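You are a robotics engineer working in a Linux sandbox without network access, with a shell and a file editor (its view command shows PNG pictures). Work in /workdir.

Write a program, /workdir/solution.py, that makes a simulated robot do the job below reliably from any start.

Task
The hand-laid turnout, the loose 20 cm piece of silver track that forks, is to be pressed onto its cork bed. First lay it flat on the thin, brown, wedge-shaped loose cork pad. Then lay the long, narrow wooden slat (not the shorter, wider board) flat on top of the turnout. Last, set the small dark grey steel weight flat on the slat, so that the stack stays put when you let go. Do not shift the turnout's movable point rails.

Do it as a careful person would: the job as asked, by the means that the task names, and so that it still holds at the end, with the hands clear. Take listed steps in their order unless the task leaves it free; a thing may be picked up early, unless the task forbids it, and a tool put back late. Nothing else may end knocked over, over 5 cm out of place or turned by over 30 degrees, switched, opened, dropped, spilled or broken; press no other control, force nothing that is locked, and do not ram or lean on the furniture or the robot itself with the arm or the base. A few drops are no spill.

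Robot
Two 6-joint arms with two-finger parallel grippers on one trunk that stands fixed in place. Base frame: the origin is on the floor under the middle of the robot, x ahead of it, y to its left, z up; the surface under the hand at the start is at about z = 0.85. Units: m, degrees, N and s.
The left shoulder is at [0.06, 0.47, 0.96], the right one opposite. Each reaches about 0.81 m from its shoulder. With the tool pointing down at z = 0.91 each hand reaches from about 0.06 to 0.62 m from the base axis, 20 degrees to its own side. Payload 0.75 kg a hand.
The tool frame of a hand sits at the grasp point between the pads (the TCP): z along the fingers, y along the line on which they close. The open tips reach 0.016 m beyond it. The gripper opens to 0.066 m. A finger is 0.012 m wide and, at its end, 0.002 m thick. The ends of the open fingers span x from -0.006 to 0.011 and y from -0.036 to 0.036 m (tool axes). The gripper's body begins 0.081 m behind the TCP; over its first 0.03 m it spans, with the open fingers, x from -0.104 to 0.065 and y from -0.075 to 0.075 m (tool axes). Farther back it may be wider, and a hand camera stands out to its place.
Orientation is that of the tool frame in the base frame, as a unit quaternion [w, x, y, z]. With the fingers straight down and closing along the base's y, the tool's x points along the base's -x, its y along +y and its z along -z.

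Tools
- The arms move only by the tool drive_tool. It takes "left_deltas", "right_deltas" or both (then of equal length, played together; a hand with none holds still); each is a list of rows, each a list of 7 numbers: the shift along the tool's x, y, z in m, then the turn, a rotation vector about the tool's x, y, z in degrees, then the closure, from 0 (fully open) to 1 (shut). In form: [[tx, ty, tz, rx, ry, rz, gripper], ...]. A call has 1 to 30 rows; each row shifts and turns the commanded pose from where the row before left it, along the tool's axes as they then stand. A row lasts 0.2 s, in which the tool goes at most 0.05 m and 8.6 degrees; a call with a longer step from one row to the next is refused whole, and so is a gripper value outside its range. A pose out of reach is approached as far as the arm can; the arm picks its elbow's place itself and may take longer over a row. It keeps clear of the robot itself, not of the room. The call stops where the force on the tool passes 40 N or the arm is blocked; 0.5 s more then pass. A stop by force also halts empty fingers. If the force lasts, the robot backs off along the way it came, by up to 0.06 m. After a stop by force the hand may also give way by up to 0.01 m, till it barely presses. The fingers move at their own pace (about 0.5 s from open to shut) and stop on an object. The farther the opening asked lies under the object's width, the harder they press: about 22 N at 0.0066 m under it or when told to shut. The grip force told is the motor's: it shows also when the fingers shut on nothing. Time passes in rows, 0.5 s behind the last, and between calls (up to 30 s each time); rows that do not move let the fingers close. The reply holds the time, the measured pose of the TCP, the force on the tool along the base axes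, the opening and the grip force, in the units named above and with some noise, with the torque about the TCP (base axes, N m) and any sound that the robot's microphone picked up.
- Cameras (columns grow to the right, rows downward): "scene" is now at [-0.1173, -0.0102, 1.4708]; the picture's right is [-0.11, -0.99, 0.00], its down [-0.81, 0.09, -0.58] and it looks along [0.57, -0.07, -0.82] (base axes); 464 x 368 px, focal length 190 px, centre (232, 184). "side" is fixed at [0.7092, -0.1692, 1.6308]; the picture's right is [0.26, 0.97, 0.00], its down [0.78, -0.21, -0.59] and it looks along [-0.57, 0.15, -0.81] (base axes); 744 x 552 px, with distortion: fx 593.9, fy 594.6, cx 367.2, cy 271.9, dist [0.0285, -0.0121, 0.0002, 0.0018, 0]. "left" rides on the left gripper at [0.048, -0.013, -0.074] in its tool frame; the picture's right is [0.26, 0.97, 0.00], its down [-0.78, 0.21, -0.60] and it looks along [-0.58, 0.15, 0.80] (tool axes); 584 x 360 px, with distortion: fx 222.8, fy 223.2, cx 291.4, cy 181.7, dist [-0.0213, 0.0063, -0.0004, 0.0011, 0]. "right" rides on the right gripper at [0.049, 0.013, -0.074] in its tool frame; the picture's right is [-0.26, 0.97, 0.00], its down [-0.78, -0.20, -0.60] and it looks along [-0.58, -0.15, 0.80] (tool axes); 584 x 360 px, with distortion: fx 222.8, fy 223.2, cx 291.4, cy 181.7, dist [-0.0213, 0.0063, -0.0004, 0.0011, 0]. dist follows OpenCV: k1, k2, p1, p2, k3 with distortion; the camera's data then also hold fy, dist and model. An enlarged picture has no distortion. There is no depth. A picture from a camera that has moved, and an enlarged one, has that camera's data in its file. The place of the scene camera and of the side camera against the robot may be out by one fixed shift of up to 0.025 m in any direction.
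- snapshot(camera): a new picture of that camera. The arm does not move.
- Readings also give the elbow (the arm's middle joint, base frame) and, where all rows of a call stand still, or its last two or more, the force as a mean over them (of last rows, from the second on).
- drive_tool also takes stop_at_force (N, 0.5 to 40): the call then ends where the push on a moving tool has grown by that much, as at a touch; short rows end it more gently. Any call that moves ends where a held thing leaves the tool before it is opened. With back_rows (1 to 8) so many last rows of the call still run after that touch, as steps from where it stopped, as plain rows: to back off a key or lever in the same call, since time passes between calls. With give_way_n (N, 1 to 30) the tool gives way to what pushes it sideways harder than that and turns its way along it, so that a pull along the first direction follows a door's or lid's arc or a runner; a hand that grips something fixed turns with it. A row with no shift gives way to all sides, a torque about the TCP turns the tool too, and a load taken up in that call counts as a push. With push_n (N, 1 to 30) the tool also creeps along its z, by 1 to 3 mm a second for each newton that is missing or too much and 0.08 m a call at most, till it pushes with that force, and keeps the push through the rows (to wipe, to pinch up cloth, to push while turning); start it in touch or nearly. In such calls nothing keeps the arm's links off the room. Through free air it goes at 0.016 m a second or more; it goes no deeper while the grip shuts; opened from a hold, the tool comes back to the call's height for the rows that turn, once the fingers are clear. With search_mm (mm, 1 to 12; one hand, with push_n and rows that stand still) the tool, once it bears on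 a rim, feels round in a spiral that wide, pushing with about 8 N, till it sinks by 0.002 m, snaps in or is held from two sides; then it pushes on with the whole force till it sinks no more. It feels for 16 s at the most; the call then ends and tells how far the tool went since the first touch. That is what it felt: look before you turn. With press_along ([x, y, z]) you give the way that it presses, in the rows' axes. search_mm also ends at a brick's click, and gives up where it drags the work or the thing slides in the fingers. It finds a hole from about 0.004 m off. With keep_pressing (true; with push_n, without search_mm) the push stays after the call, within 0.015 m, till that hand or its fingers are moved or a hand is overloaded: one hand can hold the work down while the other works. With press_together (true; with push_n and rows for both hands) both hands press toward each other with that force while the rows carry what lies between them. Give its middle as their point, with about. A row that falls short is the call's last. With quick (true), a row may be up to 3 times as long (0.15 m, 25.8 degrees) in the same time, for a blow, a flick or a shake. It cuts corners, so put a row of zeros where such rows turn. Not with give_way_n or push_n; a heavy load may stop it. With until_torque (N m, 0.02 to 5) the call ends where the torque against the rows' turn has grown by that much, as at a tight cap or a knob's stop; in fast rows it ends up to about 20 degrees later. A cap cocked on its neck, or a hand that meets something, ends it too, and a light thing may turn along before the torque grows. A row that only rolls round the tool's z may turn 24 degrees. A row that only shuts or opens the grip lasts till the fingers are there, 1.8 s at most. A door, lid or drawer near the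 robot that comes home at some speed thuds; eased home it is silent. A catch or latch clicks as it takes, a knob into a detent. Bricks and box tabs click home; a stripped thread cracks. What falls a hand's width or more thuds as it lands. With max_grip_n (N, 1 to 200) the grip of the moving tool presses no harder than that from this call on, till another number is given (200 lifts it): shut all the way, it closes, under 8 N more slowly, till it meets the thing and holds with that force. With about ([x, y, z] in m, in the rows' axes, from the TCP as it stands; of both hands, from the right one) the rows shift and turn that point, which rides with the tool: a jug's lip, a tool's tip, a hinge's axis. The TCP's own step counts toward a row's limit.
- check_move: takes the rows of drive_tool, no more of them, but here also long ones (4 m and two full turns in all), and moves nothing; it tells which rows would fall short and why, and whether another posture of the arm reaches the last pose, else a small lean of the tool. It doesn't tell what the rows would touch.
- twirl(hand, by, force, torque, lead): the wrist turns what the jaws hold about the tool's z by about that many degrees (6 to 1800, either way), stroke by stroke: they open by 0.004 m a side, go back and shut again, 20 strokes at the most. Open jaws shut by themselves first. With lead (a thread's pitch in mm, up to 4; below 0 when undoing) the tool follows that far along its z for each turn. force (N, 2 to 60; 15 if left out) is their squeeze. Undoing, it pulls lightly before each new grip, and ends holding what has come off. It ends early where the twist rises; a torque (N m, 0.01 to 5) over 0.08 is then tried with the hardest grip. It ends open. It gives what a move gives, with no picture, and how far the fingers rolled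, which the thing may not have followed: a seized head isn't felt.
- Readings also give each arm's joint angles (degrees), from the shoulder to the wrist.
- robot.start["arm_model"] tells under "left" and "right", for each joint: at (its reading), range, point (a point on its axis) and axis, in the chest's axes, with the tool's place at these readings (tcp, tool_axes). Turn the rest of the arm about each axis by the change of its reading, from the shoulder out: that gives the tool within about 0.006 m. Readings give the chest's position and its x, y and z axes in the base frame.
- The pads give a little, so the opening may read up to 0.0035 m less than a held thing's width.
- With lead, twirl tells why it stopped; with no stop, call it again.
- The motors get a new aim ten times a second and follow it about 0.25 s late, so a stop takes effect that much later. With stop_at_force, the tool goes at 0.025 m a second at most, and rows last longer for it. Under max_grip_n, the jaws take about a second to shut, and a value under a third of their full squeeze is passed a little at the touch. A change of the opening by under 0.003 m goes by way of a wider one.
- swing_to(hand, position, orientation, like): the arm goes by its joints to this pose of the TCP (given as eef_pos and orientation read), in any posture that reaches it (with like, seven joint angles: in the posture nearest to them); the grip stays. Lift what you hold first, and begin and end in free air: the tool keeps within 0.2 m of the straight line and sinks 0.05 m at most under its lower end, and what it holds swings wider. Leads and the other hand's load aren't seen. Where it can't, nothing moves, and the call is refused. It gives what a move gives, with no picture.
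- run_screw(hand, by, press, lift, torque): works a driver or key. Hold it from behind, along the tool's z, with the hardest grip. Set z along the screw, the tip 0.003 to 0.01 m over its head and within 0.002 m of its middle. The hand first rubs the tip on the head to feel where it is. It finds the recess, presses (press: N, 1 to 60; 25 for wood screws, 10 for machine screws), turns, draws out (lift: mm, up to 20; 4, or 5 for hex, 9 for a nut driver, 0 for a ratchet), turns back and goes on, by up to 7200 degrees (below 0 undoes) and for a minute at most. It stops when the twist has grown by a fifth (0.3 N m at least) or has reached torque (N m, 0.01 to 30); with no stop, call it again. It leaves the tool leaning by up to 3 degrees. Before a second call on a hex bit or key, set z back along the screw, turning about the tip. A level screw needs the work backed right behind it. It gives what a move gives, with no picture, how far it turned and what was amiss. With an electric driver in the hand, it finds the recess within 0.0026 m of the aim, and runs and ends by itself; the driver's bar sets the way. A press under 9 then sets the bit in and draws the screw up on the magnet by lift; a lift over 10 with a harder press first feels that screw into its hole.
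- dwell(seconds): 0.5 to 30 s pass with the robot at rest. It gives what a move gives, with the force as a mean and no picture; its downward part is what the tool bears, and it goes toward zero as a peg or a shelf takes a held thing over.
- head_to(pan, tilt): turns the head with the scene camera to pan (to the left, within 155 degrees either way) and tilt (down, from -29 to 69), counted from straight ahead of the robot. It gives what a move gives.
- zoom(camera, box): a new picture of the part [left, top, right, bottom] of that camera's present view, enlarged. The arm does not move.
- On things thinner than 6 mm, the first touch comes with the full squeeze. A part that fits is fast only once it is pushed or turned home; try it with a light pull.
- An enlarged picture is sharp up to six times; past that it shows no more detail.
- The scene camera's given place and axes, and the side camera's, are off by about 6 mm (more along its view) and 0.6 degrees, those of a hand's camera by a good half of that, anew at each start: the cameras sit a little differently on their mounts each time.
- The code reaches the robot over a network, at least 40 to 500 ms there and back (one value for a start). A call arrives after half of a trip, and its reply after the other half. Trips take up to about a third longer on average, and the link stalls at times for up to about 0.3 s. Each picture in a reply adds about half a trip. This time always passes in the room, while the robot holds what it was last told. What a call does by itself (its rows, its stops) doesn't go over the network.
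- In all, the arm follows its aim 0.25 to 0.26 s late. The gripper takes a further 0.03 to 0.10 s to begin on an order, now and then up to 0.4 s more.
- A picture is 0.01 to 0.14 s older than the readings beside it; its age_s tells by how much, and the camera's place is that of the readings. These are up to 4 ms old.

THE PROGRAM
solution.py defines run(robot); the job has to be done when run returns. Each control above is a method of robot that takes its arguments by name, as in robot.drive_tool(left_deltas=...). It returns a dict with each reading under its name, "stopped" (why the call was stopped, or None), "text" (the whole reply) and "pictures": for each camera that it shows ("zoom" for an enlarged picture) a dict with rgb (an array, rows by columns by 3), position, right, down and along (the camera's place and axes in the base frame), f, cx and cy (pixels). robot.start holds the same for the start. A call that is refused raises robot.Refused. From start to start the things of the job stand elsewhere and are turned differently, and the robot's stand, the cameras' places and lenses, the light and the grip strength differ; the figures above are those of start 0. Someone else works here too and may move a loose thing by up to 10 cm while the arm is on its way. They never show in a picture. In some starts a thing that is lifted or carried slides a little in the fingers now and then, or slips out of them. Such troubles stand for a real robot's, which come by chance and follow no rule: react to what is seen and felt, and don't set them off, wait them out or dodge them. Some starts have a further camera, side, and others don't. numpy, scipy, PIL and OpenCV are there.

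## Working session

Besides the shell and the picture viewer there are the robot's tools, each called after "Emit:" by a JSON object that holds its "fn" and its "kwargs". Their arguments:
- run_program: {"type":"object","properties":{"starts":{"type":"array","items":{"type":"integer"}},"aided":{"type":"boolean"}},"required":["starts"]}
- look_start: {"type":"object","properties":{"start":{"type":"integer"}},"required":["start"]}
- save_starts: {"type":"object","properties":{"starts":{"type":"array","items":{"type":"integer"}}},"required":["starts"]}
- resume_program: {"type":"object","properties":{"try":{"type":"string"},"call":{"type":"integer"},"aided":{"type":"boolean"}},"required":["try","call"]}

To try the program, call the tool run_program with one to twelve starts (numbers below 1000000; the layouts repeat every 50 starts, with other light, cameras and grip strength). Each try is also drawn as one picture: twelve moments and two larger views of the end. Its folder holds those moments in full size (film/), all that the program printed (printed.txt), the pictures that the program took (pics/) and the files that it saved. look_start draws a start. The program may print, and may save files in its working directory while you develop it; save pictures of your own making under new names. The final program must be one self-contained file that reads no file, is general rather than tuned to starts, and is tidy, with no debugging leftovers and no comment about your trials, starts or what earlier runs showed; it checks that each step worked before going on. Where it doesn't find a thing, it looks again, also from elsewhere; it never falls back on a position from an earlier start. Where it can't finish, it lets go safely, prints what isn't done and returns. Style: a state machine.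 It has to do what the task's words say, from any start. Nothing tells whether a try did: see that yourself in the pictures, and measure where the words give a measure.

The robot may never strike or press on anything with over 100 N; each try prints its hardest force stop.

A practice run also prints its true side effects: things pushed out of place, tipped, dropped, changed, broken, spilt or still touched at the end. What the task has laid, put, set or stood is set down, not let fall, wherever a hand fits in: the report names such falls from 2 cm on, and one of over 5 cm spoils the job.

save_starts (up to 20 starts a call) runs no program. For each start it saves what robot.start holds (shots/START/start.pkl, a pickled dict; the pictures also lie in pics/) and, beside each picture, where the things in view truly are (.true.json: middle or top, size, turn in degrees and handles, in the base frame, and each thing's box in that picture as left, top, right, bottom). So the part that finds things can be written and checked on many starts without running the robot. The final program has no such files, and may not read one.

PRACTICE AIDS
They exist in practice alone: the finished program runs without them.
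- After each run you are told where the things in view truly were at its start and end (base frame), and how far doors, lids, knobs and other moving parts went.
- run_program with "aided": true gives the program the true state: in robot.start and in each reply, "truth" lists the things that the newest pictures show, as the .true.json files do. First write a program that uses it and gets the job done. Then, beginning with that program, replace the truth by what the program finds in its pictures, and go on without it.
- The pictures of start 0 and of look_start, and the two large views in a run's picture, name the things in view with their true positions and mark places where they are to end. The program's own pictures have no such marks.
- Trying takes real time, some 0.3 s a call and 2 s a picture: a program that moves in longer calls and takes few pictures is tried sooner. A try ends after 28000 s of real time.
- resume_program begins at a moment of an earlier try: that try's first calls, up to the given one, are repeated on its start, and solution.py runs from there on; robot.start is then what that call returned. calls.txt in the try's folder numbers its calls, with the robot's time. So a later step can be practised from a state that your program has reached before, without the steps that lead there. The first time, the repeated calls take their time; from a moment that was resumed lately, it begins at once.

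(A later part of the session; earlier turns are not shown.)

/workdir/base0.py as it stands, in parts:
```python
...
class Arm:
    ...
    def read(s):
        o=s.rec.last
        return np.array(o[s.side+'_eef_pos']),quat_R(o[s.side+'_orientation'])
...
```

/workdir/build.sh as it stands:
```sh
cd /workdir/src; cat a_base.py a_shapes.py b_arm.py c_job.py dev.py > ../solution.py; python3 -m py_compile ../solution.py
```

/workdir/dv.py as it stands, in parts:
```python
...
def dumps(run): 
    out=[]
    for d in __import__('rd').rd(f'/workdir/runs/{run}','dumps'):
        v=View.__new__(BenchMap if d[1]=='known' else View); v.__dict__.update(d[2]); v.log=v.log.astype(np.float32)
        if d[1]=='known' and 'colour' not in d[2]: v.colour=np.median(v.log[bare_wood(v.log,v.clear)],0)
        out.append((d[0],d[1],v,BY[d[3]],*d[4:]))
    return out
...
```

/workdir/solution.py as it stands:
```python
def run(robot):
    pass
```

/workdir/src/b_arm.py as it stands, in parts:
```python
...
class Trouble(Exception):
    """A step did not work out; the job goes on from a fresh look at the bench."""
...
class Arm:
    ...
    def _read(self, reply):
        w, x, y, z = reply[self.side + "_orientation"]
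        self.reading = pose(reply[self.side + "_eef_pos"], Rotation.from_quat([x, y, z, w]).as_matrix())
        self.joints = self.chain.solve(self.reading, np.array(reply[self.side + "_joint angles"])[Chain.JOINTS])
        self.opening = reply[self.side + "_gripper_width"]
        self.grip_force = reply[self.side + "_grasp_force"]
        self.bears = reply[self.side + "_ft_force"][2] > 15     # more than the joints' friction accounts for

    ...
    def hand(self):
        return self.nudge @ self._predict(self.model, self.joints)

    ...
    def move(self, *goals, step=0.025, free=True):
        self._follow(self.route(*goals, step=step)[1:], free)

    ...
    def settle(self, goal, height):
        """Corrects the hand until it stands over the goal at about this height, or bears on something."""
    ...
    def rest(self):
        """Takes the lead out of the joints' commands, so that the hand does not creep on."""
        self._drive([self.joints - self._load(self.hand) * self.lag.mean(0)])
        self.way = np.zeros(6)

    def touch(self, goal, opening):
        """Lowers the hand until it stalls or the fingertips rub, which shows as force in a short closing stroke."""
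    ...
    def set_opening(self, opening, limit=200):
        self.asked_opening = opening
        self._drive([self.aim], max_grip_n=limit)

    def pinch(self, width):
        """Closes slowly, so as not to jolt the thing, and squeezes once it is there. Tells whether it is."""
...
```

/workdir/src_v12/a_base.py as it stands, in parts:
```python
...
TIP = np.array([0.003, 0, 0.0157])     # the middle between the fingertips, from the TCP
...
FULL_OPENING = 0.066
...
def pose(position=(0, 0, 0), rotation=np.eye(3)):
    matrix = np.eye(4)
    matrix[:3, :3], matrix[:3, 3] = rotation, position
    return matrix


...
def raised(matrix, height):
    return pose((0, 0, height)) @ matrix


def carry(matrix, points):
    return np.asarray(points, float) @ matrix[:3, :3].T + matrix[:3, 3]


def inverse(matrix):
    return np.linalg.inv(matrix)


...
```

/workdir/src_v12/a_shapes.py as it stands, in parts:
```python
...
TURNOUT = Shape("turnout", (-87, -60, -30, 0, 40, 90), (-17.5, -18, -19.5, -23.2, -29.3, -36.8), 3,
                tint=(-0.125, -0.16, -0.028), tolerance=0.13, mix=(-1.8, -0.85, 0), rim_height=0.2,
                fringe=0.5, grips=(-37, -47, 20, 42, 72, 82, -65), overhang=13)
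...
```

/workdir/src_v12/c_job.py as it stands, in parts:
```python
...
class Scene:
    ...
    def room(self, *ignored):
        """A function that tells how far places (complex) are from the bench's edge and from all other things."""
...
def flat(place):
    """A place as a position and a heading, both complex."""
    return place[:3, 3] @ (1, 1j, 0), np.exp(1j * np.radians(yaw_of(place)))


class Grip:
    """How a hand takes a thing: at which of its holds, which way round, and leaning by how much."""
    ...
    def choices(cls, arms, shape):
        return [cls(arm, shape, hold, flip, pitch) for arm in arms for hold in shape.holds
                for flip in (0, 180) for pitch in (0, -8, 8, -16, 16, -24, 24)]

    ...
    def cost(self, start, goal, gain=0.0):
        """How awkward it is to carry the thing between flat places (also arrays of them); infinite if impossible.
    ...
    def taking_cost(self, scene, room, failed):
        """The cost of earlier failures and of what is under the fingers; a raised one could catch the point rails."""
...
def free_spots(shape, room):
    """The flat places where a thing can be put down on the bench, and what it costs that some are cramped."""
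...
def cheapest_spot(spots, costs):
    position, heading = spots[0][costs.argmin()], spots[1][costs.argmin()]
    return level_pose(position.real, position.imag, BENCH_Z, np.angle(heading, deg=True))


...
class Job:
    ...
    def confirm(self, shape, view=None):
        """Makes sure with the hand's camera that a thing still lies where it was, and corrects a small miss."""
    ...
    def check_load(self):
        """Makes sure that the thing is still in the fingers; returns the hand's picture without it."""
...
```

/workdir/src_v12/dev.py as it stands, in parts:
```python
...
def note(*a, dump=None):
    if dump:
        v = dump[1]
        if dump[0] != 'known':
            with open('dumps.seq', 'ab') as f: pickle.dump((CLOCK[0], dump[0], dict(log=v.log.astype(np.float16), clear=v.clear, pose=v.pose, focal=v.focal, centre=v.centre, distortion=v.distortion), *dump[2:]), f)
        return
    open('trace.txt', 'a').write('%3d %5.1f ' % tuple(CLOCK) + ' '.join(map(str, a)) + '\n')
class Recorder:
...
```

Emit:
{"fn": "resume_program", "kwargs": {"try": "029_start34", "call": 67, "aided": true}}

```text
start 34: the program ran to its end; ended at 103 s after 0 calls; force stops 0; side effects: none; picture: runs/032_start34/film.png
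truly, at the start (base frame, m): hand-laid turnout middle [0.359, -0.01, 0.851], turned -90.0 degrees; cork turnout pad middle [0.437, -0.171, 0.851], turned -148.0 degrees; wooden slat middle [0.408, 0.171, 0.852], turned 87.0 degrees; steel gluing weight middle [0.342, 0.202, 0.86], turned 166.0 degrees; point blades middle [0.326, -0.002, 0.852], turned to 0.0 degrees (shut 0.0, open 1.0); sanding block middle [0.535, 0.325, 0.865], turned -86.0 degrees; tie stub middle [0.585, 0.124, 0.851], turned -40.0 degrees; glue spreader middle [0.61, 0.13, 0.852], turned -90.0 degrees; basswood tie board middle [0.522, -0.33, 0.851], turned -90.0 degrees; scrap of sandpaper middle [0.62, 0.076, 0.852]; track cleaning block middle [0.615, 0.33, 0.859], turned -82.0 degrees; dried glue flake middle [0.626, -0.066, 0.85], turned -90.0 degrees; needle file middle [0.629, -0.038, 0.851], turned -55.0 degrees; spool of solder middle [0.598, 0.43, 0.866], turned -90.0 degrees; art brush middle [0.39, -0.485, 0.855], turned -2.0 degrees; nippers handle middle [0.724, 0.17, 0.857], turned to -0.0 degrees (shut 0.0, open 56.0)
truly, at the end (base frame, m): hand-laid turnout middle [0.486, -0.227, 0.851], turned 123.0 degrees; cork turnout pad middle [0.437, -0.171, 0.851], turned -148.0 degrees; wooden slat middle [0.408, 0.171, 0.852], turned 87.0 degrees; steel gluing weight middle [0.342, 0.202, 0.86], turned 166.0 degrees; tie stain jar lid middle [0.39, -0.56, 0.895], turned -90.0 degrees; art brush middle [0.39, -0.485, 0.855], turned -2.0 degrees; tie stain jar middle [0.39, -0.56, 0.874], turned -90.0 degrees; teaspoon middle [0.29, -0.6, 0.857], turned -85.0 degrees; basswood tie board middle [0.522, -0.33, 0.851], turned -90.0 degrees; sanding block middle [0.535, 0.325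, 0.865], turned -86.0 degrees; point blades middle [0.518, -0.217, 0.852], turned to 0.2 degrees (shut 0.0, open 1.0); tumbler middle [0.49, -0.6, 0.896], turned -90.0 degrees; paper cup middle [0.39, -0.69, 0.906], turned -90.0 degrees; pencil middle [0.515, 0.55, 0.854], turned -87.0 degrees; offcut of ties middle [0.565, 0.51, 0.851], turned -75.0 degrees; spool of solder middle [0.598, 0.43, 0.866], turned -90.0 degrees
truly, parts that move: point blades turns from 0 (shut) to 1 (open) degrees: 0 at the start, 0 to 0.2 on the way, 0.2 at the end; nippers handle turns from 0 (shut) to 56 (open) degrees: -0 at the start, -0 to -0 on the way, -0 at the end; throw bar slides from 0 (shut) to 2 (open) mm: 0 at the start, 0 to 0.4 on the way, 0.4 at the end
```

```bash
cd /workdir; cat > src/x_pinch.py <<'EOF'

import json
TRUTH = {}
def keep(s, n, k, o):
    for t in o.get('truth') or []: TRUTH[t['name']] = t
    TRUTH['o'] = o
Recorder.keep = keep
def bar(): return round(1e3 * TRUTH.get('throw bar', {}).get('now', 0), 1), TRUTH.get('point blades', {}).get('now', 0)
VARIANTS = [dict(rest=0, limits=(7, 7, 11, 16)), dict(rest=1, limits=(7, 7, 11, 16)), dict(rest=1, limits=(3, 3, 5, 7, 11, 16)),
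            dict(rest=0, limits=(3, 3, 5, 7, 11, 16)), dict(rest=1, limits=(1.5, 3, 5, 7, 11, 16))]
CYCLES, PER = 14, 6
class Exp(Job):
    MAX_CARRIES = CYCLES; MAX_TROUBLES = 30
    count = 0
    def decide(self):
        self.rng = rng = getattr(self, 'rng', None) or np.random.default_rng(int(abs(self.robot.start['left_eef_pos'][0]) * 1e4))
        scene = self.scene; place = scene.places[TURNOUT]; room = scene.room(TURNOUT)
        spots, cramped = free_spots(TURNOUT, room); options = []
        for grip in Grip.choices(self.arms, TURNOUT):
            if grip.unsteady: continue
            costs = grip.taking_cost(scene, room, []) + grip.cost(flat(place), spots) + 3 * cramped + 2 * rng.random(len(cramped)) + 2 * rng.random() + np.abs(spots[0] - flat(place)[0]) / 0.1 - np.minimum(np.abs(np.angle(spots[1] / flat(place)[1])), 0.8)
            options.append((costs.min(), grip, cheapest_spot(spots, costs), 'spot'))
        _, self.grip, self.goal, self.purpose = min(options, key=lambda o: o[0]); self.carries += 1
        return self.approach
    def one(self, hand):
        grip, arm = self.grip, self.grip.arm
        self.count += 1; vi = self.count % len(VARIANTS); v = VARIANTS[vi]
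        rec = dict(v=vi, side=arm.side, flip=grip.flip, off=grip.offset, steps=[])
        def mark(name):
            T = TRUTH['hand-laid turnout']; o = TRUTH['o']
            rec['steps'].append((name, o.get('t'), round(arm.opening * 1e3, 1), arm.grip_force, o[arm.side + '_ft_force'][2], bar(), T['centre'], T['yaw'], T['foot_top_z'],
                                 [round(1e3 * x, 2) for x in carry(inverse(self.scene.places[TURNOUT] @ grip.frame), carry(arm.hand, TIP))]))
        arm.touch(hand, grip.width + 0.008); mark('touch')
        if v['rest']:
            arm.rest(); mark('rest')
        for limit in v['limits']:
            arm.set_opening(grip.width - 0.005, limit); mark('p%g' % limit)
            if arm.opening < grip.width + 0.001: break
        if abs(arm.opening - grip.width) < 0.003:
            arm.set_opening(0); mark('squeeze')
        open('pinch.jl', 'a').write(json.dumps(rec) + '\n')
        if abs(arm.opening - grip.width) > 0.003: raise Trouble('missed')
    def grasp(self):
        grip, arm, shape = self.grip, self.grip.arm, TURNOUT
        for k in range(PER):
            place = self.scene.places[shape]; hand = grip.hand(place)
            self.one(hand)
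            if k < PER - 1:
                y = carry(inverse(place @ grip.frame), carry(arm.hand, TIP))[1]
                self.scene.places[shape] = place @ pose((0, y, 0)); hand = grip.hand(self.scene.places[shape])
                arm.set_opening(grip.width + 0.012); arm.move(raised(hand, 0.016), step=0.008)
                if k == 2: self.confirm(shape); hand = grip.hand(self.scene.places[shape])
                arm.settle(hand, 0.009)
        along, _, up = carry(inverse(place), arm.hand[:3, 3]) - carry(inverse(place), hand[:3, 3])
        self.held = inverse(hand) @ place @ pose((-along, 0, -up))
        arm.move(raised(arm.hand, 0.008), raised(arm.hand, self.CLEARANCE), step=0.008)
        self.check_load()
        return self.transport
Job = Exp
import builtins
def print(*a): note(*a)
EOF
sh build.sh; cat src/x_pinch.py >> solution.py; python3 -m py_compile solution.py
```

```text
(no output)
```

Emit:
{"fn": "run_program", "kwargs": {"starts": [31,34,39,3], "aided": true}}

```text
start 31: the program ran to its end; ended at 1858 s after 1418 calls; force stops 0; side effects: none; picture: runs/033_start31/film.png
truly, at the start (base frame, m): hand-laid turnout middle [0.359, 0.04, 0.851], turned -90.0 degrees; cork turnout pad middle [0.46, -0.151, 0.851], turned -39.0 degrees; wooden slat middle [0.364, 0.158, 0.852], turned -176.0 degrees; steel gluing weight middle [0.348, 0.228, 0.86], turned -99.0 degrees; point blades middle [0.326, 0.048, 0.852], turned to 0.0 degrees (shut 0.0, open 1.0); throw bar middle [0.273, 0.051, 0.851], slid to 0.0 (shut 0.0, open 0.002); sanding block middle [0.535, 0.375, 0.865], turned -86.0 degrees; glue spreader middle [0.61, 0.18, 0.852], turned -90.0 degrees; scrap of sandpaper middle [0.62, 0.126, 0.852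]; track cleaning block middle [0.615, 0.38, 0.859], turned -82.0 degrees; needle file middle [0.629, 0.011, 0.851], turned -55.0 degrees; basswood tie board middle [0.522, -0.28, 0.851], turned -90.0 degrees; nippers handle middle [0.724, 0.22, 0.857], turned to -0.0 degrees (shut 0.0, open 56.0); spool of solder middle [0.598, 0.48, 0.866], turned -90.0 degrees; art brush middle [0.39, -0.435, 0.855], turned -2.0 degrees; yellow foam shim middle [0.721, 0.059, 0.851], turned -90.0 degrees
truly, at the end (base frame, m): hand-laid turnout middle [0.396, -0.007, 0.851], turned -131.0 degrees; cork turnout pad middle [0.46, -0.151, 0.851], turned -39.0 degrees; wooden slat middle [0.364, 0.158, 0.852], turned -176.0 degrees; steel gluing weight middle [0.348, 0.228, 0.86], turned -99.0 degrees; tie stain jar lid middle [0.39, -0.51, 0.895], turned -90.0 degrees; art brush middle [0.39, -0.435, 0.855], turned -2.0 degrees; tie stain jar middle [0.39, -0.51, 0.874], turned -90.0 degrees; teaspoon middle [0.29, -0.55, 0.857], turned -85.0 degrees; sanding block middle [0.535, 0.375, 0.865], turned -86.0 degrees; paper cup middle [0.39, -0.64, 0.906], turned -90.0 degrees; tumbler middle [0.49, -0.55, 0.896], turned -90.0 degrees; basswood tie board middle [0.522, -0.28, 0.851], turned -90.0 degrees; throw bar middle [0.338, 0.057, 0.851], slid to 0.0 (shut 0.0, open 0.002); sponge middle [0.59, -0.48, 0.866]; pencil middle [0.515, 0.6, 0.854], turned -87.0 degrees; track cleaning block middle [0.615, 0.38, 0.859], turned -82.0 degrees
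truly, parts that move: point blades turns from 0 (shut) to 1 (open) degrees: 0 at the start, 0 to 0.3 on the way, 0 at the end; throw bar slides from 0 (shut) to 2 (open) mm: 0 at the start, 0 to 0.4 on the way, 0 at the end; nippers handle turns from 0 (shut) to 56 (open) degrees: -0 at the start, -0 to -0 on the way, -0 at the end

start 34: the program ran to its end; ended at 1810 s after 1442 calls; force stops 0; side effects: none; picture: runs/033_start34/film.png
truly, at the start (base frame, m): hand-laid turnout middle [0.359, -0.01, 0.851], turned -90.0 degrees; cork turnout pad middle [0.437, -0.171, 0.851], turned -148.0 degrees; wooden slat middle [0.408, 0.171, 0.852], turned 87.0 degrees; steel gluing weight middle [0.342, 0.202, 0.86], turned 166.0 degrees; point blades middle [0.326, -0.002, 0.852], turned to 0.0 degrees (shut 0.0, open 1.0); sanding block middle [0.535, 0.325, 0.865], turned -86.0 degrees; tie stub middle [0.585, 0.124, 0.851], turned -40.0 degrees; glue spreader middle [0.61, 0.13, 0.852], turned -90.0 degrees; basswood tie board middle [0.522, -0.33, 0.851], turned -90.0 degrees; scrap of sandpaper middle [0.62, 0.076, 0.852]; track cleaning block middle [0.615, 0.33, 0.859], turned -82.0 degrees; dried glue flake middle [0.626, -0.066, 0.85], turned -90.0 degrees; needle file middle [0.629, -0.038, 0.851], turned -55.0 degrees; spool of solder middle [0.598, 0.43, 0.866], turned -90.0 degrees; art brush middle [0.39, -0.485, 0.855], turned -2.0 degrees; nippers handle middle [0.724, 0.17, 0.857], turned to -0.0 degrees (shut 0.0, open 56.0)
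truly, at the end (base frame, m): hand-laid turnout middle [0.43, 0.003, 0.851], turned -27.0 degrees; cork turnout pad middle [0.437, -0.171, 0.851], turned -148.0 degrees; wooden slat middle [0.408, 0.171, 0.852], turned 87.0 degrees; steel gluing weight middle [0.342, 0.202, 0.86], turned 166.0 degrees; tie stain jar lid middle [0.39, -0.56, 0.895], turned -90.0 degrees; art brush middle [0.39, -0.485, 0.855], turned -2.0 degrees; tie stain jar middle [0.39, -0.56, 0.874], turned -90.0 degrees; teaspoon middle [0.29, -0.6, 0.857], turned -85.0 degrees; basswood tie board middle [0.522, -0.33, 0.851], turned -90.0 degrees; sanding block middle [0.535, 0.325, 0.865], turned -86.0 degrees; tumbler middle [0.49, -0.6, 0.896], turned -90.0 degrees; paper cup middle [0.39, -0.69, 0.906], turned -90.0 degrees; pencil middle [0.515, 0.55, 0.854], turned -87.0 degrees; throw bar middle [0.38, -0.067, 0.851], slid to 0.0006 (shut 0.0, open 0.002); offcut of ties middle [0.565, 0.51, 0.851], turned -75.0 degrees; spool of solder middle [0.598, 0.43, 0.866], turned -90.0 degrees
truly, parts that move: point blades turns from 0 (shut) to 1 (open) degrees: 0 at the start, 0 to 0.8 on the way, 0.4 at the end; nippers handle turns from 0 (shut) to 56 (open) degrees: -0 at the start, -0 to -0 on the way, -0 at the end; throw bar slides from 0 (shut) to 2 (open) mm: 0 at the start, 0 to 1.2 on the way, 0.6 at the end

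start 39: the program ran to its end; ended at 2475 s after 1620 calls; force stops 0; side effects: none; picture: runs/033_start39/film.png
truly, at the start (base frame, m): hand-laid turnout middle [0.409, -0.06, 0.851], turned -90.0 degrees; cork turnout pad middle [0.452, -0.28, 0.851], turned -57.0 degrees; wooden slat middle [0.479, 0.061, 0.852], turned -2.0 degrees; steel gluing weight middle [0.343, 0.039, 0.86], turned 87.0 degrees; throw bar middle [0.323, -0.048, 0.851], slid to 0.0 (shut 0.0, open 0.002); point blades middle [0.376, -0.052, 0.852], turned to 0.0 degrees (shut 0.0, open 1.0); basswood tie board middle [0.572, -0.38, 0.851], turned -90.0 degrees; sanding block middle [0.585, 0.275, 0.865], turned -86.0 degrees; glue spreader middle [0.66, 0.08, 0.852], turned -90.0 degrees; art brush middle [0.44, -0.535, 0.855], turned -2.0 degrees; scrap of sandpaper middle [0.67, 0.026, 0.852]; dried glue flake middle [0.676, -0.116, 0.85], turned -90.0 degrees; needle file middle [0.679, -0.088, 0.851], turned -55.0 degrees; tie stain jar lid middle [0.44, -0.61, 0.895], turned -90.0 degrees; track cleaning block middle [0.665, 0.28, 0.859], turned -82.0 degrees; tie stain jar middle [0.44, -0.61, 0.874], turned -90.0 degrees
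truly, at the end (base frame, m): hand-laid turnout middle [0.485, -0.08, 0.851], turned -27.0 degrees; cork turnout pad middle [0.452, -0.28, 0.851], turned -57.0 degrees; wooden slat middle [0.479, 0.061, 0.852], turned -2.0 degrees; steel gluing weight middle [0.343, 0.039, 0.86], turned 87.0 degrees; art brush middle [0.44, -0.535, 0.855], turned -2.0 degrees; tie stain jar lid middle [0.44, -0.61, 0.895], turned -90.0 degrees; throw bar middle [0.436, -0.151, 0.851], slid to 0.0 (shut 0.0, open 0.002); tie stain jar middle [0.44, -0.61, 0.874], turned -90.0 degrees; teaspoon middle [0.34, -0.65, 0.857], turned -85.0 degrees; basswood tie board middle [0.572, -0.38, 0.851], turned -90.0 degrees; sanding block middle [0.585, 0.275, 0.865], turned -86.0 degrees; point blades middle [0.462, -0.106, 0.852], turned to 0.0 degrees (shut 0.0, open 1.0); pencil middle [0.565, 0.5, 0.854], turned -87.0 degrees
truly, parts that move: throw bar slides from 0 (shut) to 2 (open) mm: 0 at the start, 0 to 0.1 on the way, 0 at the end; point blades turns from 0 (shut) to 1 (open) degrees: 0 at the start, 0 to 0.1 on the way, 0 at the end; nippers handle turns from 0 (shut) to 56 (open) degrees: -0 at the start, -0 to -0 on the way, -0 at the end

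start 3: the program ran to its end; ended at 2005 s after 1428 calls; force stops 0; side effects: none; picture: runs/033_start3/film.png
truly, at the start (base frame, m): hand-laid turnout middle [0.309, 0.04, 0.851], turned -90.0 degrees; cork turnout pad middle [0.302, -0.117, 0.851], turned 75.0 degrees; wooden slat middle [0.477, 0.077, 0.852], turned 104.0 degrees; steel gluing weight middle [0.215, 0.106, 0.86], turned 127.0 degrees; point blades middle [0.276, 0.048, 0.852], turned to 0.0 degrees (shut 0.0, open 1.0); throw bar middle [0.223, 0.052, 0.851], slid to 0.0 (shut 0.0, open 0.002); basswood tie board middle [0.472, -0.28, 0.851], turned -90.0 degrees; dried glue flake middle [0.576, -0.016, 0.85], turned -90.0 degrees; needle file middle [0.579, 0.012, 0.851], turned -55.0 degrees; glue spreader middle [0.56, 0.18, 0.852], turned -90.0 degrees; scrap of sandpaper middle [0.57, 0.126, 0.852]; sanding block middle [0.485, 0.375, 0.865], turned -86.0 degrees; black plastic chip middle [0.677, 0.002, 0.851], turned -90.0 degrees; white styrene chip middle [0.662, 0.047, 0.851], turned -90.0 degrees; yellow foam shim middle [0.671, 0.059, 0.851], turned -90.0 degrees; track cleaning block middle [0.565, 0.38, 0.859], turned -82.0 degrees
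truly, at the end (base frame, m): hand-laid turnout middle [0.309, 0.138, 0.851], turned 48.0 degrees; cork turnout pad middle [0.302, -0.117, 0.851], turned 75.0 degrees; wooden slat middle [0.477, 0.077, 0.852], turned 104.0 degrees; steel gluing weight middle [0.215, 0.106, 0.86], turned 127.0 degrees; tie stain jar lid middle [0.34, -0.51, 0.895], turned -90.0 degrees; art brush middle [0.34, -0.435, 0.855], turned -2.0 degrees; tie stain jar middle [0.34, -0.51, 0.874], turned -90.0 degrees; teaspoon middle [0.24, -0.55, 0.857], turned -85.0 degrees; sanding block middle [0.485, 0.375, 0.865], turned -86.0 degrees; tumbler middle [0.44, -0.55, 0.896], turned -90.0 degrees; basswood tie board middle [0.472, -0.28, 0.851], turned -90.0 degrees; paper cup middle [0.34, -0.64, 0.906], turned -90.0 degrees; point blades middle [0.327, 0.109, 0.852], turned to 1.3 degrees (shut 0.0, open 1.0); sponge middle [0.54, -0.48, 0.866]; track cleaning block middle [0.565, 0.38, 0.859], turned -82.0 degrees; spool of solder middle [0.548, 0.48, 0.866], turned -90.0 degrees
truly, parts that move: point blades turns from 0 (shut) to 1 (open) degrees: 0 at the start, 0 to 1.3 on the way, 1.3 at the end; throw bar slides from 0 (shut) to 2 (open) mm: 0 at the start, 0 to 2 on the way, 1.9 at the end
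```

```bash
cd /workdir; cat > t76.py <<'EOF'
import sys,glob,json,numpy as np,collections
R=[]
for d in sorted(glob.glob('runs/'+sys.argv[1]+'*')):
    last=0
    for i,l in enumerate(open(d+'/pinch.jl')):
        r=json.loads(l); r['d']=d[14:]+':%d'%i; r['pre']=round(r['steps'][0][5][0]-last,1); last=r['steps'][-1][5][0]; R.append(r)
for v in sorted({r['v'] for r in R}):
    S=[r for r in R if r['v']==v]
    ch=[round(r['steps'][-1][5][0]-r['steps'][0][5][0],1) for r in S]
    dz=[r['steps'][-1][9][2]-r['steps'][0][9][2] for r in S]
    print(v,len(S),'missed',sum(r['steps'][-1][0]!='squeeze' for r in S),'changes',[c for c in ch if c],'dz %.2f %.2f max %.2f'%(np.mean(dz),np.std(dz),max(dz)),collections.Counter(r['steps'][-2][0] for r in S).most_common(),'dur %.1f'%np.mean([r['steps'][-1][1]-r['steps'][0][1] for r in S]))
def show(r):
    s=r['steps']; print(r['d'],'v',r['v'],r['side'][0],r['flip'],'pre',r['pre'],'| f%.1f fz%.0f b%.1f y%.1f z%.1f'%(s[0][3],s[0][4],s[0][5][0],s[0][9][1],s[0][9][2]),*['| %s %.1fs %.1f/%.0f b%.1f y%.1f z%.1f'%(b[0],b[1]-a[1],b[2],b[3],b[5][0],b[9][1],b[9][2]) for a,b in zip(s,s[1:]) if b[5][0]!=a[5][0] or b is s[-2]])
if len(sys.argv)>2:
  for r in R:
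    if abs(r['pre'])>0.05 or abs(r['steps'][-1][5][0]-r['steps'][0][5][0])>float(sys.argv[2]): show(r)
EOF
python3 t76.py 033 0.05
```

```text
0 61 missed 0 changes [0.2, 0.1, 0.1] dz 0.04 0.16 max 0.50 [('p7', 58), ('p11', 3)] dur 3.7
1 65 missed 3 changes [0.1, -0.1, -0.1, -0.2, -0.1, 0.2, -0.2, 0.1, 0.1] dz 0.59 0.59 max 2.50 [('p7', 62), ('rest', 3)] dur 3.7
2 64 missed 6 changes [0.1, 1.3, 0.1, 0.1, -0.2, 0.1, -0.1, 0.2, 0.1, 0.2, -0.1] dz 0.73 0.64 max 2.79 [('p3', 58), ('rest', 6)] dur 3.9
3 63 missed 1 changes [0.1, 0.3, 0.1, 0.1, -0.2, 0.1] dz 0.03 0.18 max 0.71 [('p5', 26), ('p3', 15), ('p11', 11), ('p7', 10), ('touch', 1)] dur 8.4
4 63 missed 1 changes [0.1, -0.1, -0.1, 0.1, -0.1, -0.3, -0.2, 1.2, -0.6, 0.1, -0.1] dz 0.58 0.54 max 3.00 [('p1.5', 62), ('rest', 1)] dur 4.1
3:1 v 2 l 180 pre 0.0 | f1.0 fz9 b0.0 y0.8 z0.2 | p3 1.6s 18.9/5 b0.1 y0.8 z0.3
3:5 v 1 l 180 pre 0.0 | f3.3 fz11 b0.1 y0.5 z0.4 | p7 1.5s 19.0/7 b0.2 y0.3 z0.5
3:6 v 2 l 180 pre 0.0 | f2.2 fz12 b0.2 y0.3 z-0.8 | p3 1.7s 19.4/4 b0.2 y0.1 z0.3 | squeeze 1.9s 10.5/29 b1.5 y-0.1 z0.5
3:7 v 3 l 180 pre 0.0 | f3.2 fz12 b1.5 y-0.9 z-0.1 | p5 1.0s 20.1/5 b1.5 y0.7 z-0.1 | squeeze 1.2s 18.5/33 b1.6 y0.0 z-0.1
3:11 v 2 l 180 pre 0.0 | f1.9 fz7 b1.6 y-0.7 z0.5 | p3 2.1s 19.2/4 b1.7 y-0.7 z0.7
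3:16 v 2 l 180 pre 0.0 | f2.8 fz14 b1.7 y0.7 z0.7 | rest 0.9s 27.5/0 b1.7 y0.6 z0.8 | p3 2.0s 14.7/0 b1.8 y0.2 z2.1
3:44 v 0 l 180 pre 0.0 | f1.4 fz10 b1.8 y0.6 z0.6 | p7 1.8s 18.9/6 b2.0 y1.8 z0.9
3:46 v 2 l 180 pre 0.0 | f1.5 fz13 b2.0 y0.2 z0.6 | p3 1.5s 18.0/3 b2.0 y-0.2 z2.1 | squeeze 1.4s 10.3/33 b1.8 y-0.6 z2.2
3:60 v 1 l 180 pre 0.0 | f1.0 fz10 b1.8 y-0.5 z-0.0 | p7 1.6s 17.9/4 b1.8 y-1.0 z1.3 | squeeze 1.5s 10.4/32 b1.7 y-1.6 z1.5
3:75 v 1 l 180 pre 0.0 | f1.7 fz12 b1.7 y-0.1 z-0.1 | p7 1.6s 19.1/6 b1.6 y-0.3 z0.1
3:77 v 3 l 180 pre 0.0 | f2.1 fz10 b1.6 y0.7 z0.8 | p3 6.4s 19.2/3 b1.9 y0.5 z0.5
31:1 v 2 l 0 pre 0.0 | f2.2 fz9 b0.0 y0.4 z-0.0 | p3 2.0s 19.3/4 b0.1 y0.2 z0.5
31:9 v 0 l 0 pre 0.0 | f1.2 fz8 b0.1 y0.7 z-0.5 | p7 5.9s 18.8/8 b0.2 y-0.1 z-0.5
31:23 v 4 l 0 pre 0.0 | f1.9 fz5 b0.2 y0.5 z-0.0 | p1.5 1.5s 19.2/4 b0.3 y0.5 z0.3
31:32 v 3 l 0 pre 0.0 | f1.8 fz11 b0.3 y-0.0 z0.0 | p7 0.9s 18.9/9 b0.4 y0.5 z-0.1
31:43 v 4 l 0 pre 0.0 | f2.9 fz10 b0.4 y-0.6 z-0.4 | p1.5 2.2s 19.3/4 b0.3 y-0.6 z0.8
31:45 v 1 l 0 pre 0.0 | f2.9 fz8 b0.3 y1.0 z-0.1 | p7 1.7s 19.1/5 b0.1 y1.6 z1.8
31:50 v 1 l 0 pre 0.0 | f4.1 fz10 b0.1 y0.4 z-0.1 | p7 1.7s 19.2/7 b0.0 y0.3 z0.7
31:57 v 3 l 0 pre 0.0 | f2.5 fz11 b0.0 y0.2 z-0.2 | p7 1.4s 19.9/4 b0.0 y0.6 z-0.3 | squeeze 1.0s 18.3/33 b0.1 y0.6 z-0.2
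31:58 v 4 l 0 pre 0.0 | f1.8 fz11 b0.1 y-0.9 z0.0 | p1.5 2.2s 19.0/4 b0.0 y-0.7 z0.1
34:0 v 1 r 180 pre 0.0 | f0.0 fz3 b0.0 y3.2 z0.4 | p7 1.5s 18.9/7 b0.2 y2.4 z-0.2
34:5 v 1 r 180 pre 0.0 | f2.8 fz12 b0.2 y-0.2 z-0.5 | p7 1.4s 19.2/8 b0.1 y0.4 z0.3 | squeeze 1.3s 18.0/22 b0.0 y0.1 z0.5
34:8 v 4 r 180 pre 0.0 | f3.0 fz12 b0.0 y-1.4 z-0.5 | p1.5 1.9s 19.5/2 b0.1 y-1.4 z-0.4
34:11 v 2 r 180 pre 0.0 | f2.0 fz8 b0.1 y-0.0 z-0.7 | p3 1.4s 19.3/4 b0.0 y-0.7 z-0.5
34:14 v 0 r 0 pre 0.0 | f3.1 fz8 b0.0 y0.3 z-0.9 | p7 1.8s 18.9/6 b0.1 y-0.1 z-0.9
34:15 v 1 r 0 pre 0.0 | f1.8 fz9 b0.1 y2.1 z-0.3 | p7 1.5s 18.8/7 b0.2 y1.8 z-0.1
34:18 v 4 r 0 pre 0.0 | f1.2 fz6 b0.2 y1.0 z-0.2 | p1.5 1.9s 19.5/2 b0.1 y1.0 z-0.1
34:21 v 2 r 0 pre 0.0 | f0.6 fz8 b0.1 y0.8 z-0.1 | p3 1.4s 19.2/3 b0.3 y0.9 z0.1
34:28 v 4 r 0 pre 0.0 | f2.0 fz13 b0.3 y1.1 z-0.5 | p1.5 1.8s 19.3/3 b0.3 y1.4 z0.8 | squeeze 1.5s 10.6/24 b0.0 y1.7 z2.1
34:36 v 2 r 0 pre 0.0 | f0.1 fz9 b0.0 y-0.1 z-0.3 | p3 1.4s 19.4/3 b0.0 y0.0 z0.4 | squeeze 1.5s 17.5/26 b0.1 y0.1 z0.8
34:40 v 1 r 0 pre 0.0 | f0.1 fz12 b0.1 y1.4 z-0.5 | p7 1.4s 18.8/7 b0.2 y1.8 z-0.1
34:46 v 2 r 0 pre 0.0 | f0.1 fz5 b0.2 y0.7 z-0.4 | p3 1.4s 18.8/4 b0.4 y0.8 z0.0
34:48 v 4 r 0 pre 0.0 | f0.1 fz13 b0.4 y2.2 z-0.6 | p1.5 1.4s 19.3/3 b0.2 y2.2 z-0.4
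34:52 v 3 r 0 pre 0.0 | f4.3 fz13 b0.2 y0.3 z-0.8 | p11 1.3s 18.8/10 b0.0 y0.0 z-0.7
34:53 v 4 r 0 pre 0.0 | f0.0 fz13 b0.0 y0.9 z-0.7 | p1.5 1.2s 19.3/2 b0.0 y1.3 z0.8 | squeeze 1.7s 10.6/23 b1.2 y1.8 z2.4
34:56 v 2 r 180 pre 0.0 | f2.1 fz12 b1.2 y-1.4 z-0.1 | p3 1.8s 19.1/3 b1.2 y-1.1 z0.2 | squeeze 1.0s 17.3/26 b1.1 y-1.4 z0.4
34:58 v 4 r 180 pre 0.0 | f0.1 fz5 b1.1 y1.3 z-0.6 | p1.5 1.9s 19.3/3 b1.1 y1.2 z0.9 | squeeze 0.9s 11.6/26 b0.5 y2.2 z1.1
34:63 v 4 r 0 pre 0.0 | f0.8 fz11 b0.5 y0.5 z-0.3 | p1.5 1.8s 19.2/3 b0.6 y0.6 z-0.2
39:52 v 3 r 0 pre 0.0 | f1.6 fz9 b0.0 y0.1 z0.1 | p5 1.1s 19.0/4 b0.1 y0.1 z0.1
39:58 v 4 r 0 pre 0.0 | f1.2 fz10 b0.1 y1.5 z0.7 | p1.5 2.4s 19.1/3 b0.0 y2.5 z0.6
```

```bash
cd /workdir; cat > solution.py <<'EOF'
def run(robot):
    T=[0]
    def go(name,ws,lim=200,jig=0,**k):
        r=robot.drive_tool(left_deltas=[[0,0,jig*(-1)**i,0,0,0,1-w/66] for i,w in enumerate(ws)],max_grip_n=lim,**k)
        if name: print(name,'%.1fs'%(r['t']-T[0]),r['left_gripper_width'],r['left_grasp_force'],r['stopped'])
        T[0]=r['t']
    import numpy as np
    for lim in (200,7):
        go('',[27]); go('still',[27],lim)
        go('step 8 lim %g'%lim,[19],lim)
        go('',[60]); go('step 41',[19],lim)
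        go('',[27]); go('step 3.2',[23.8],lim); go('step 1',[22.8],lim)
        go('',[27]); go('ramp16',list(np.linspace(26.5,19,16)),lim)
        go('',[27]); go('ramp16 moving',list(np.linspace(26.5,19,16)),lim,0.0002)
        go('',[27]); go('ramp3 moving',[26.5,26,25.5],lim,0.0002)
        go('',[27]); go('step 1 moving',[26],lim,0.0002)
        go('',[60]); go('step 41 moving',[19],lim,0.0002)
EOF
```

```text
(no output)
```

Emit:
{"fn": "run_program", "kwargs": {"starts": [30], "aided": true}}

```text
start 30: the program ran to its end; ended at 72 s after 36 calls; force stops 0; side effects: none; picture: runs/034_start30/film.png
truly, at the start (base frame, m): hand-laid turnout middle [0.409, 0.04, 0.851], turned -90.0 degrees; cork turnout pad middle [0.464, -0.109, 0.851], turned 96.0 degrees; wooden slat middle [0.532, 0.135, 0.852], turned 22.0 degrees; steel gluing weight middle [0.408, 0.226, 0.86], turned -71.0 degrees; throw bar middle [0.323, 0.052, 0.851], slid to 0.0 (shut 0.0, open 0.002); point blades middle [0.376, 0.048, 0.852], turned to 0.0 degrees (shut 0.0, open 1.0); sanding block middle [0.585, 0.375, 0.865], turned -86.0 degrees; basswood tie board middle [0.572, -0.28, 0.851], turned -90.0 degrees
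truly, at the end (base frame, m): hand-laid turnout middle [0.409, 0.04, 0.851], turned -90.0 degrees; cork turnout pad middle [0.464, -0.109, 0.851], turned 96.0 degrees; wooden slat middle [0.532, 0.135, 0.852], turned 22.0 degrees; steel gluing weight middle [0.408, 0.226, 0.86], turned -71.0 degrees; throw bar middle [0.323, 0.052, 0.851], slid to 0.0 (shut 0.0, open 0.002); point blades middle [0.376, 0.048, 0.852], turned to 0.0 degrees (shut 0.0, open 1.0); sanding block middle [0.585, 0.375, 0.865], turned -86.0 degrees; basswood tie board middle [0.572, -0.28, 0.851], turned -90.0 degrees
truly, parts that move: throw bar slides from 0 (shut) to 2 (open) mm: 0 at the start, 0 to 0 on the way, 0 at the end; point blades turns from 0 (shut) to 1 (open) degrees: 0 at the start, 0 to 0 on the way, 0 at the end
still 1.3s 0.027 0.1 None
step 8 lim 200 1.1s 0.019 0.2 None
step 41 1.4s 0.0193 0.0 None
step 3.2 1.7s 0.0231 0.1 None
step 1 1.2s 0.0231 0.0 None
ramp16 5.2s 0.0196 0.0 None
ramp16 moving 5.7s 0.0196 0.0 None
ramp3 moving 2.1s 0.0255 0.1 None
step 1 moving 1.2s 0.0268 0.1 None
step 41 moving 1.4s 0.0186 0.0 None
still 1.1s 0.0267 0.0 None
step 8 lim 7 1.7s 0.024 0.1 None
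step 41 3.6s 0.0196 0.2 None
step 3.2 1.8s 0.0265 0.1 None
step 1 1.8s 0.027 0.2 None
ramp16 5.0s 0.0187 0.0 None
ramp16 moving 4.9s 0.019 0.1 None
ramp3 moving 2.3s 0.0268 0.0 None
step 1 moving 1.2s 0.0263 0.0 None
step 41 moving 3.7s 0.0243 0.0 None
```

```bash
cd /workdir; python3 - <<'EOF'
s=open('src/x_pinch.py').read()
a=s.index('VARIANTS ='); b=s.index('CYCLES, PER')
s=s[:a]+'''VARIANTS = [dict(ramp=200), dict(ramp=7), dict(stage=(0.0002,))]
def ramp(arm, last, limit):
    ws = np.linspace(arm.asked_opening, last, 31)[1:]
    reply = arm.robot.drive_tool(**{arm.side + '_deltas': [[0, 0, 0, 0, 0, 0, float(1 - w / FULL_OPENING)] for w in ws]}, max_grip_n=limit)
    arm._read(reply); arm.asked_opening = last
    if reply['stopped']: arm.aim = arm.joints.copy(); raise Trouble(reply['stopped'])
'''+s[b:]
a=s.index("        if v['rest']:"); b=s.index("        if abs(arm.opening - grip.width) < 0.003:")
s=s[:a]+'''        if v.get('ramp'):
            ramp(arm, grip.width - 0.003, v['ramp']); mark('ramp')
        for d in v.get('stage', ()):
            arm.set_opening(grip.width + d, 7); mark('stage')
        for limit in (7, 7, 11, 16):
            if arm.opening < grip.width + 0.001 and rec['steps'][-1][0] != 'stage': break
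            arm.set_opening(grip.width - 0.005, limit); mark('p%g' % limit)
'''+s[b:]
open('src/x_pinch.py','w').write(s)
EOF
sh build.sh; cat src/x_pinch.py >> solution.py; python3 -m py_compile solution.py
```

```text
(no output)
```

Emit:
{"fn": "run_program", "kwargs": {"starts": [31,34,33,3], "aided": true}}

```text
start 31: the program ran to its end; ended at 2540 s after 1645 calls; force stops 0; side effects: none; picture: runs/035_start31/film.png
truly, at the start (base frame, m): hand-laid turnout middle [0.359, 0.04, 0.851], turned -90.0 degrees; cork turnout pad middle [0.46, -0.151, 0.851], turned -39.0 degrees; wooden slat middle [0.364, 0.158, 0.852], turned -176.0 degrees; steel gluing weight middle [0.348, 0.228, 0.86], turned -99.0 degrees; point blades middle [0.326, 0.048, 0.852], turned to 0.0 degrees (shut 0.0, open 1.0); throw bar middle [0.273, 0.051, 0.851], slid to 0.0 (shut 0.0, open 0.002); sanding block middle [0.535, 0.375, 0.865], turned -86.0 degrees; glue spreader middle [0.61, 0.18, 0.852], turned -90.0 degrees; scrap of sandpaper middle [0.62, 0.126, 0.852]; track cleaning block middle [0.615, 0.38, 0.859], turned -82.0 degrees; needle file middle [0.629, 0.011, 0.851], turned -55.0 degrees; basswood tie board middle [0.522, -0.28, 0.851], turned -90.0 degrees; nippers handle middle [0.724, 0.22, 0.857], turned to -0.0 degrees (shut 0.0, open 56.0); spool of solder middle [0.598, 0.48, 0.866], turned -90.0 degrees; art brush middle [0.39, -0.435, 0.855], turned -2.0 degrees; yellow foam shim middle [0.721, 0.059, 0.851], turned -90.0 degrees
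truly, at the end (base frame, m): hand-laid turnout middle [0.363, 0.004, 0.851], turned -147.0 degrees; cork turnout pad middle [0.46, -0.151, 0.851], turned -39.0 degrees; wooden slat middle [0.364, 0.158, 0.852], turned -176.0 degrees; steel gluing weight middle [0.348, 0.228, 0.86], turned -99.0 degrees; tie stain jar lid middle [0.39, -0.51, 0.895], turned -90.0 degrees; art brush middle [0.39, -0.435, 0.855], turned -2.0 degrees; tie stain jar middle [0.39, -0.51, 0.874], turned -90.0 degrees; teaspoon middle [0.29, -0.55, 0.857], turned -85.0 degrees; sanding block middle [0.535, 0.375, 0.865], turned -86.0 degrees; paper cup middle [0.39, -0.64, 0.906], turned -90.0 degrees; tumbler middle [0.49, -0.55, 0.896], turned -90.0 degrees; basswood tie board middle [0.522, -0.28, 0.851], turned -90.0 degrees; throw bar middle [0.328, 0.083, 0.851], slid to 0.002 (shut 0.0, open 0.002); sponge middle [0.59, -0.48, 0.866]; pencil middle [0.515, 0.6, 0.854], turned -87.0 degrees; track cleaning block middle [0.615, 0.38, 0.859], turned -82.0 degrees
truly, parts that move: point blades turns from 0 (shut) to 1 (open) degrees: 0 at the start, 0 to 1.3 on the way, 1.3 at the end; throw bar slides from 0 (shut) to 2 (open) mm: 0 at the start, 0 to 2 on the way, 2 at the end; nippers handle turns from 0 (shut) to 56 (open) degrees: -0 at the start, -0 to -0 on the way, -0 at the end

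start 34: the program ran to its end; ended at 2408 s after 1699 calls; force stops 0; side effects: none; picture: runs/035_start34/film.png
truly, at the start (base frame, m): hand-laid turnout middle [0.359, -0.01, 0.851], turned -90.0 degrees; cork turnout pad middle [0.437, -0.171, 0.851], turned -148.0 degrees; wooden slat middle [0.408, 0.171, 0.852], turned 87.0 degrees; steel gluing weight middle [0.342, 0.202, 0.86], turned 166.0 degrees; point blades middle [0.326, -0.002, 0.852], turned to 0.0 degrees (shut 0.0, open 1.0); sanding block middle [0.535, 0.325, 0.865], turned -86.0 degrees; tie stub middle [0.585, 0.124, 0.851], turned -40.0 degrees; glue spreader middle [0.61, 0.13, 0.852], turned -90.0 degrees; basswood tie board middle [0.522, -0.33, 0.851], turned -90.0 degrees; scrap of sandpaper middle [0.62, 0.076, 0.852]; track cleaning block middle [0.615, 0.33, 0.859], turned -82.0 degrees; dried glue flake middle [0.626, -0.066, 0.85], turned -90.0 degrees; needle file middle [0.629, -0.038, 0.851], turned -55.0 degrees; spool of solder middle [0.598, 0.43, 0.866], turned -90.0 degrees; art brush middle [0.39, -0.485, 0.855], turned -2.0 degrees; nippers handle middle [0.724, 0.17, 0.857], turned to -0.0 degrees (shut 0.0, open 56.0)
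truly, at the end (base frame, m): hand-laid turnout middle [0.378, -0.013, 0.851], turned -148.0 degrees; cork turnout pad middle [0.437, -0.171, 0.851], turned -148.0 degrees; wooden slat middle [0.408, 0.171, 0.852], turned 87.0 degrees; steel gluing weight middle [0.342, 0.202, 0.86], turned 166.0 degrees; tie stain jar lid middle [0.39, -0.56, 0.895], turned -90.0 degrees; art brush middle [0.39, -0.485, 0.855], turned -2.0 degrees; tie stain jar middle [0.39, -0.56, 0.874], turned -90.0 degrees; teaspoon middle [0.29, -0.6, 0.857], turned -85.0 degrees; sanding block middle [0.535, 0.325, 0.865], turned -86.0 degrees; basswood tie board middle [0.522, -0.33, 0.851], turned -90.0 degrees; tumbler middle [0.49, -0.6, 0.896], turned -90.0 degrees; paper cup middle [0.39, -0.69, 0.906], turned -90.0 degrees; throw bar middle [0.342, 0.066, 0.851], slid to 0.0 (shut 0.0, open 0.002); pencil middle [0.515, 0.55, 0.854], turned -87.0 degrees; offcut of ties middle [0.565, 0.51, 0.851], turned -75.0 degrees; spool of solder middle [0.598, 0.43, 0.866], turned -90.0 degrees
truly, parts that move: point blades turns from 0 (shut) to 1 (open) degrees: 0 at the start, 0 to 0.2 on the way, 0 at the end; nippers handle turns from 0 (shut) to 56 (open) degrees: -0 at the start, -0 to -0 on the way, -0 at the end; throw bar slides from 0 (shut) to 2 (open) mm: 0 at the start, 0 to 0.4 on the way, 0 at the end

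start 33: the program ran to its end; ended at 2764 s after 1636 calls; force stops 0; side effects: none; picture: runs/035_start33/film.png
truly, at the start (base frame, m): hand-laid turnout middle [0.359, -0.01, 0.851], turned -90.0 degrees; cork turnout pad middle [0.405, -0.22, 0.851], turned -25.0 degrees; wooden slat middle [0.498, 0.169, 0.852], turned -73.0 degrees; steel gluing weight middle [0.255, 0.061, 0.86], turned -75.0 degrees; point blades middle [0.326, -0.002, 0.852], turned to 0.0 degrees (shut 0.0, open 1.0); throw bar middle [0.273, 0.002, 0.851], slid to 0.0 (shut 0.0, open 0.002); basswood tie board middle [0.522, -0.33, 0.851], turned -90.0 degrees; needle file middle [0.629, -0.038, 0.851], turned -55.0 degrees; scrap of sandpaper middle [0.62, 0.076, 0.852]; sanding block middle [0.535, 0.325, 0.865], turned -86.0 degrees; glue spreader middle [0.61, 0.13, 0.852], turned -90.0 degrees; art brush middle [0.39, -0.485, 0.855], turned -2.0 degrees; white styrene chip middle [0.712, -0.003, 0.851], turned -90.0 degrees; black plastic chip middle [0.727, -0.048, 0.851], turned -90.0 degrees; yellow foam shim middle [0.721, 0.009, 0.851], turned -90.0 degrees; bent tie offcut middle [0.739, -0.028, 0.851], turned -90.0 degrees
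truly, at the end (base frame, m): hand-laid turnout middle [0.409, 0.02, 0.851], turned -118.0 degrees; cork turnout pad middle [0.405, -0.22, 0.851], turned -25.0 degrees; wooden slat middle [0.498, 0.169, 0.852], turned -73.0 degrees; steel gluing weight middle [0.255, 0.061, 0.86], turned -75.0 degrees; tie stain jar lid middle [0.39, -0.56, 0.895], turned -90.0 degrees; art brush middle [0.39, -0.485, 0.855], turned -2.0 degrees; tie stain jar middle [0.39, -0.56, 0.874], turned -90.0 degrees; teaspoon middle [0.29, -0.6, 0.857], turned -85.0 degrees; basswood tie board middle [0.522, -0.33, 0.851], turned -90.0 degrees; sanding block middle [0.535, 0.325, 0.865], turned -86.0 degrees; tumbler middle [0.49, -0.6, 0.896], turned -90.0 degrees; paper cup middle [0.39, -0.69, 0.906], turned -90.0 degrees; throw bar middle [0.339, 0.069, 0.851], slid to 0.0002 (shut 0.0, open 0.002); pencil middle [0.515, 0.55, 0.854], turned -87.0 degrees; spool of solder middle [0.598, 0.43, 0.866], turned -90.0 degrees; point blades middle [0.384, 0.042, 0.852], turned to 0.1 degrees (shut 0.0, open 1.0)
truly, parts that move: point blades turns from 0 (shut) to 1 (open) degrees: 0 at the start, 0 to 0.4 on the way, 0.1 at the end; throw bar slides from 0 (shut) to 2 (open) mm: 0 at the start, 0 to 0.7 on the way, 0.2 at the end; nippers handle turns from 0 (shut) to 56 (open) degrees: -0 at the start, -0 to -0 on the way, -0 at the end

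start 3: the program ran to its end; ended at 2567 s after 1594 calls; force stops 0; side effects: none; picture: runs/035_start3/film.png
truly, at the start (base frame, m): hand-laid turnout middle [0.309, 0.04, 0.851], turned -90.0 degrees; cork turnout pad middle [0.302, -0.117, 0.851], turned 75.0 degrees; wooden slat middle [0.477, 0.077, 0.852], turned 104.0 degrees; steel gluing weight middle [0.215, 0.106, 0.86], turned 127.0 degrees; point blades middle [0.276, 0.048, 0.852], turned to 0.0 degrees (shut 0.0, open 1.0); throw bar middle [0.223, 0.052, 0.851], slid to 0.0 (shut 0.0, open 0.002); basswood tie board middle [0.472, -0.28, 0.851], turned -90.0 degrees; dried glue flake middle [0.576, -0.016, 0.85], turned -90.0 degrees; needle file middle [0.579, 0.012, 0.851], turned -55.0 degrees; glue spreader middle [0.56, 0.18, 0.852], turned -90.0 degrees; scrap of sandpaper middle [0.57, 0.126, 0.852]; sanding block middle [0.485, 0.375, 0.865], turned -86.0 degrees; black plastic chip middle [0.677, 0.002, 0.851], turned -90.0 degrees; white styrene chip middle [0.662, 0.047, 0.851], turned -90.0 degrees; yellow foam shim middle [0.671, 0.059, 0.851], turned -90.0 degrees; track cleaning block middle [0.565, 0.38, 0.859], turned -82.0 degrees
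truly, at the end (base frame, m): hand-laid turnout middle [0.284, 0.128, 0.851], turned 33.0 degrees; cork turnout pad middle [0.302, -0.117, 0.851], turned 75.0 degrees; wooden slat middle [0.477, 0.077, 0.852], turned 104.0 degrees; steel gluing weight middle [0.215, 0.106, 0.86], turned 127.0 degrees; tie stain jar lid middle [0.34, -0.51, 0.895], turned -90.0 degrees; art brush middle [0.34, -0.435, 0.855], turned -2.0 degrees; tie stain jar middle [0.34, -0.51, 0.874], turned -90.0 degrees; teaspoon middle [0.24, -0.55, 0.857], turned -85.0 degrees; sanding block middle [0.485, 0.375, 0.865], turned -86.0 degrees; tumbler middle [0.44, -0.55, 0.896], turned -90.0 degrees; basswood tie board middle [0.472, -0.28, 0.851], turned -90.0 degrees; paper cup middle [0.34, -0.64, 0.906], turned -90.0 degrees; point blades middle [0.294, 0.096, 0.852], turned to 1.3 degrees (shut 0.0, open 1.0); sponge middle [0.54, -0.48, 0.866]; track cleaning block middle [0.565, 0.38, 0.859], turned -82.0 degrees; spool of solder middle [0.548, 0.48, 0.866], turned -90.0 degrees
truly, parts that move: point blades turns from 0 (shut) to 1 (open) degrees: 0 at the start, 0 to 1.3 on the way, 1.3 at the end; throw bar slides from 0 (shut) to 2 (open) mm: 0 at the start, 0 to 2 on the way, 1.9 at the end
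```

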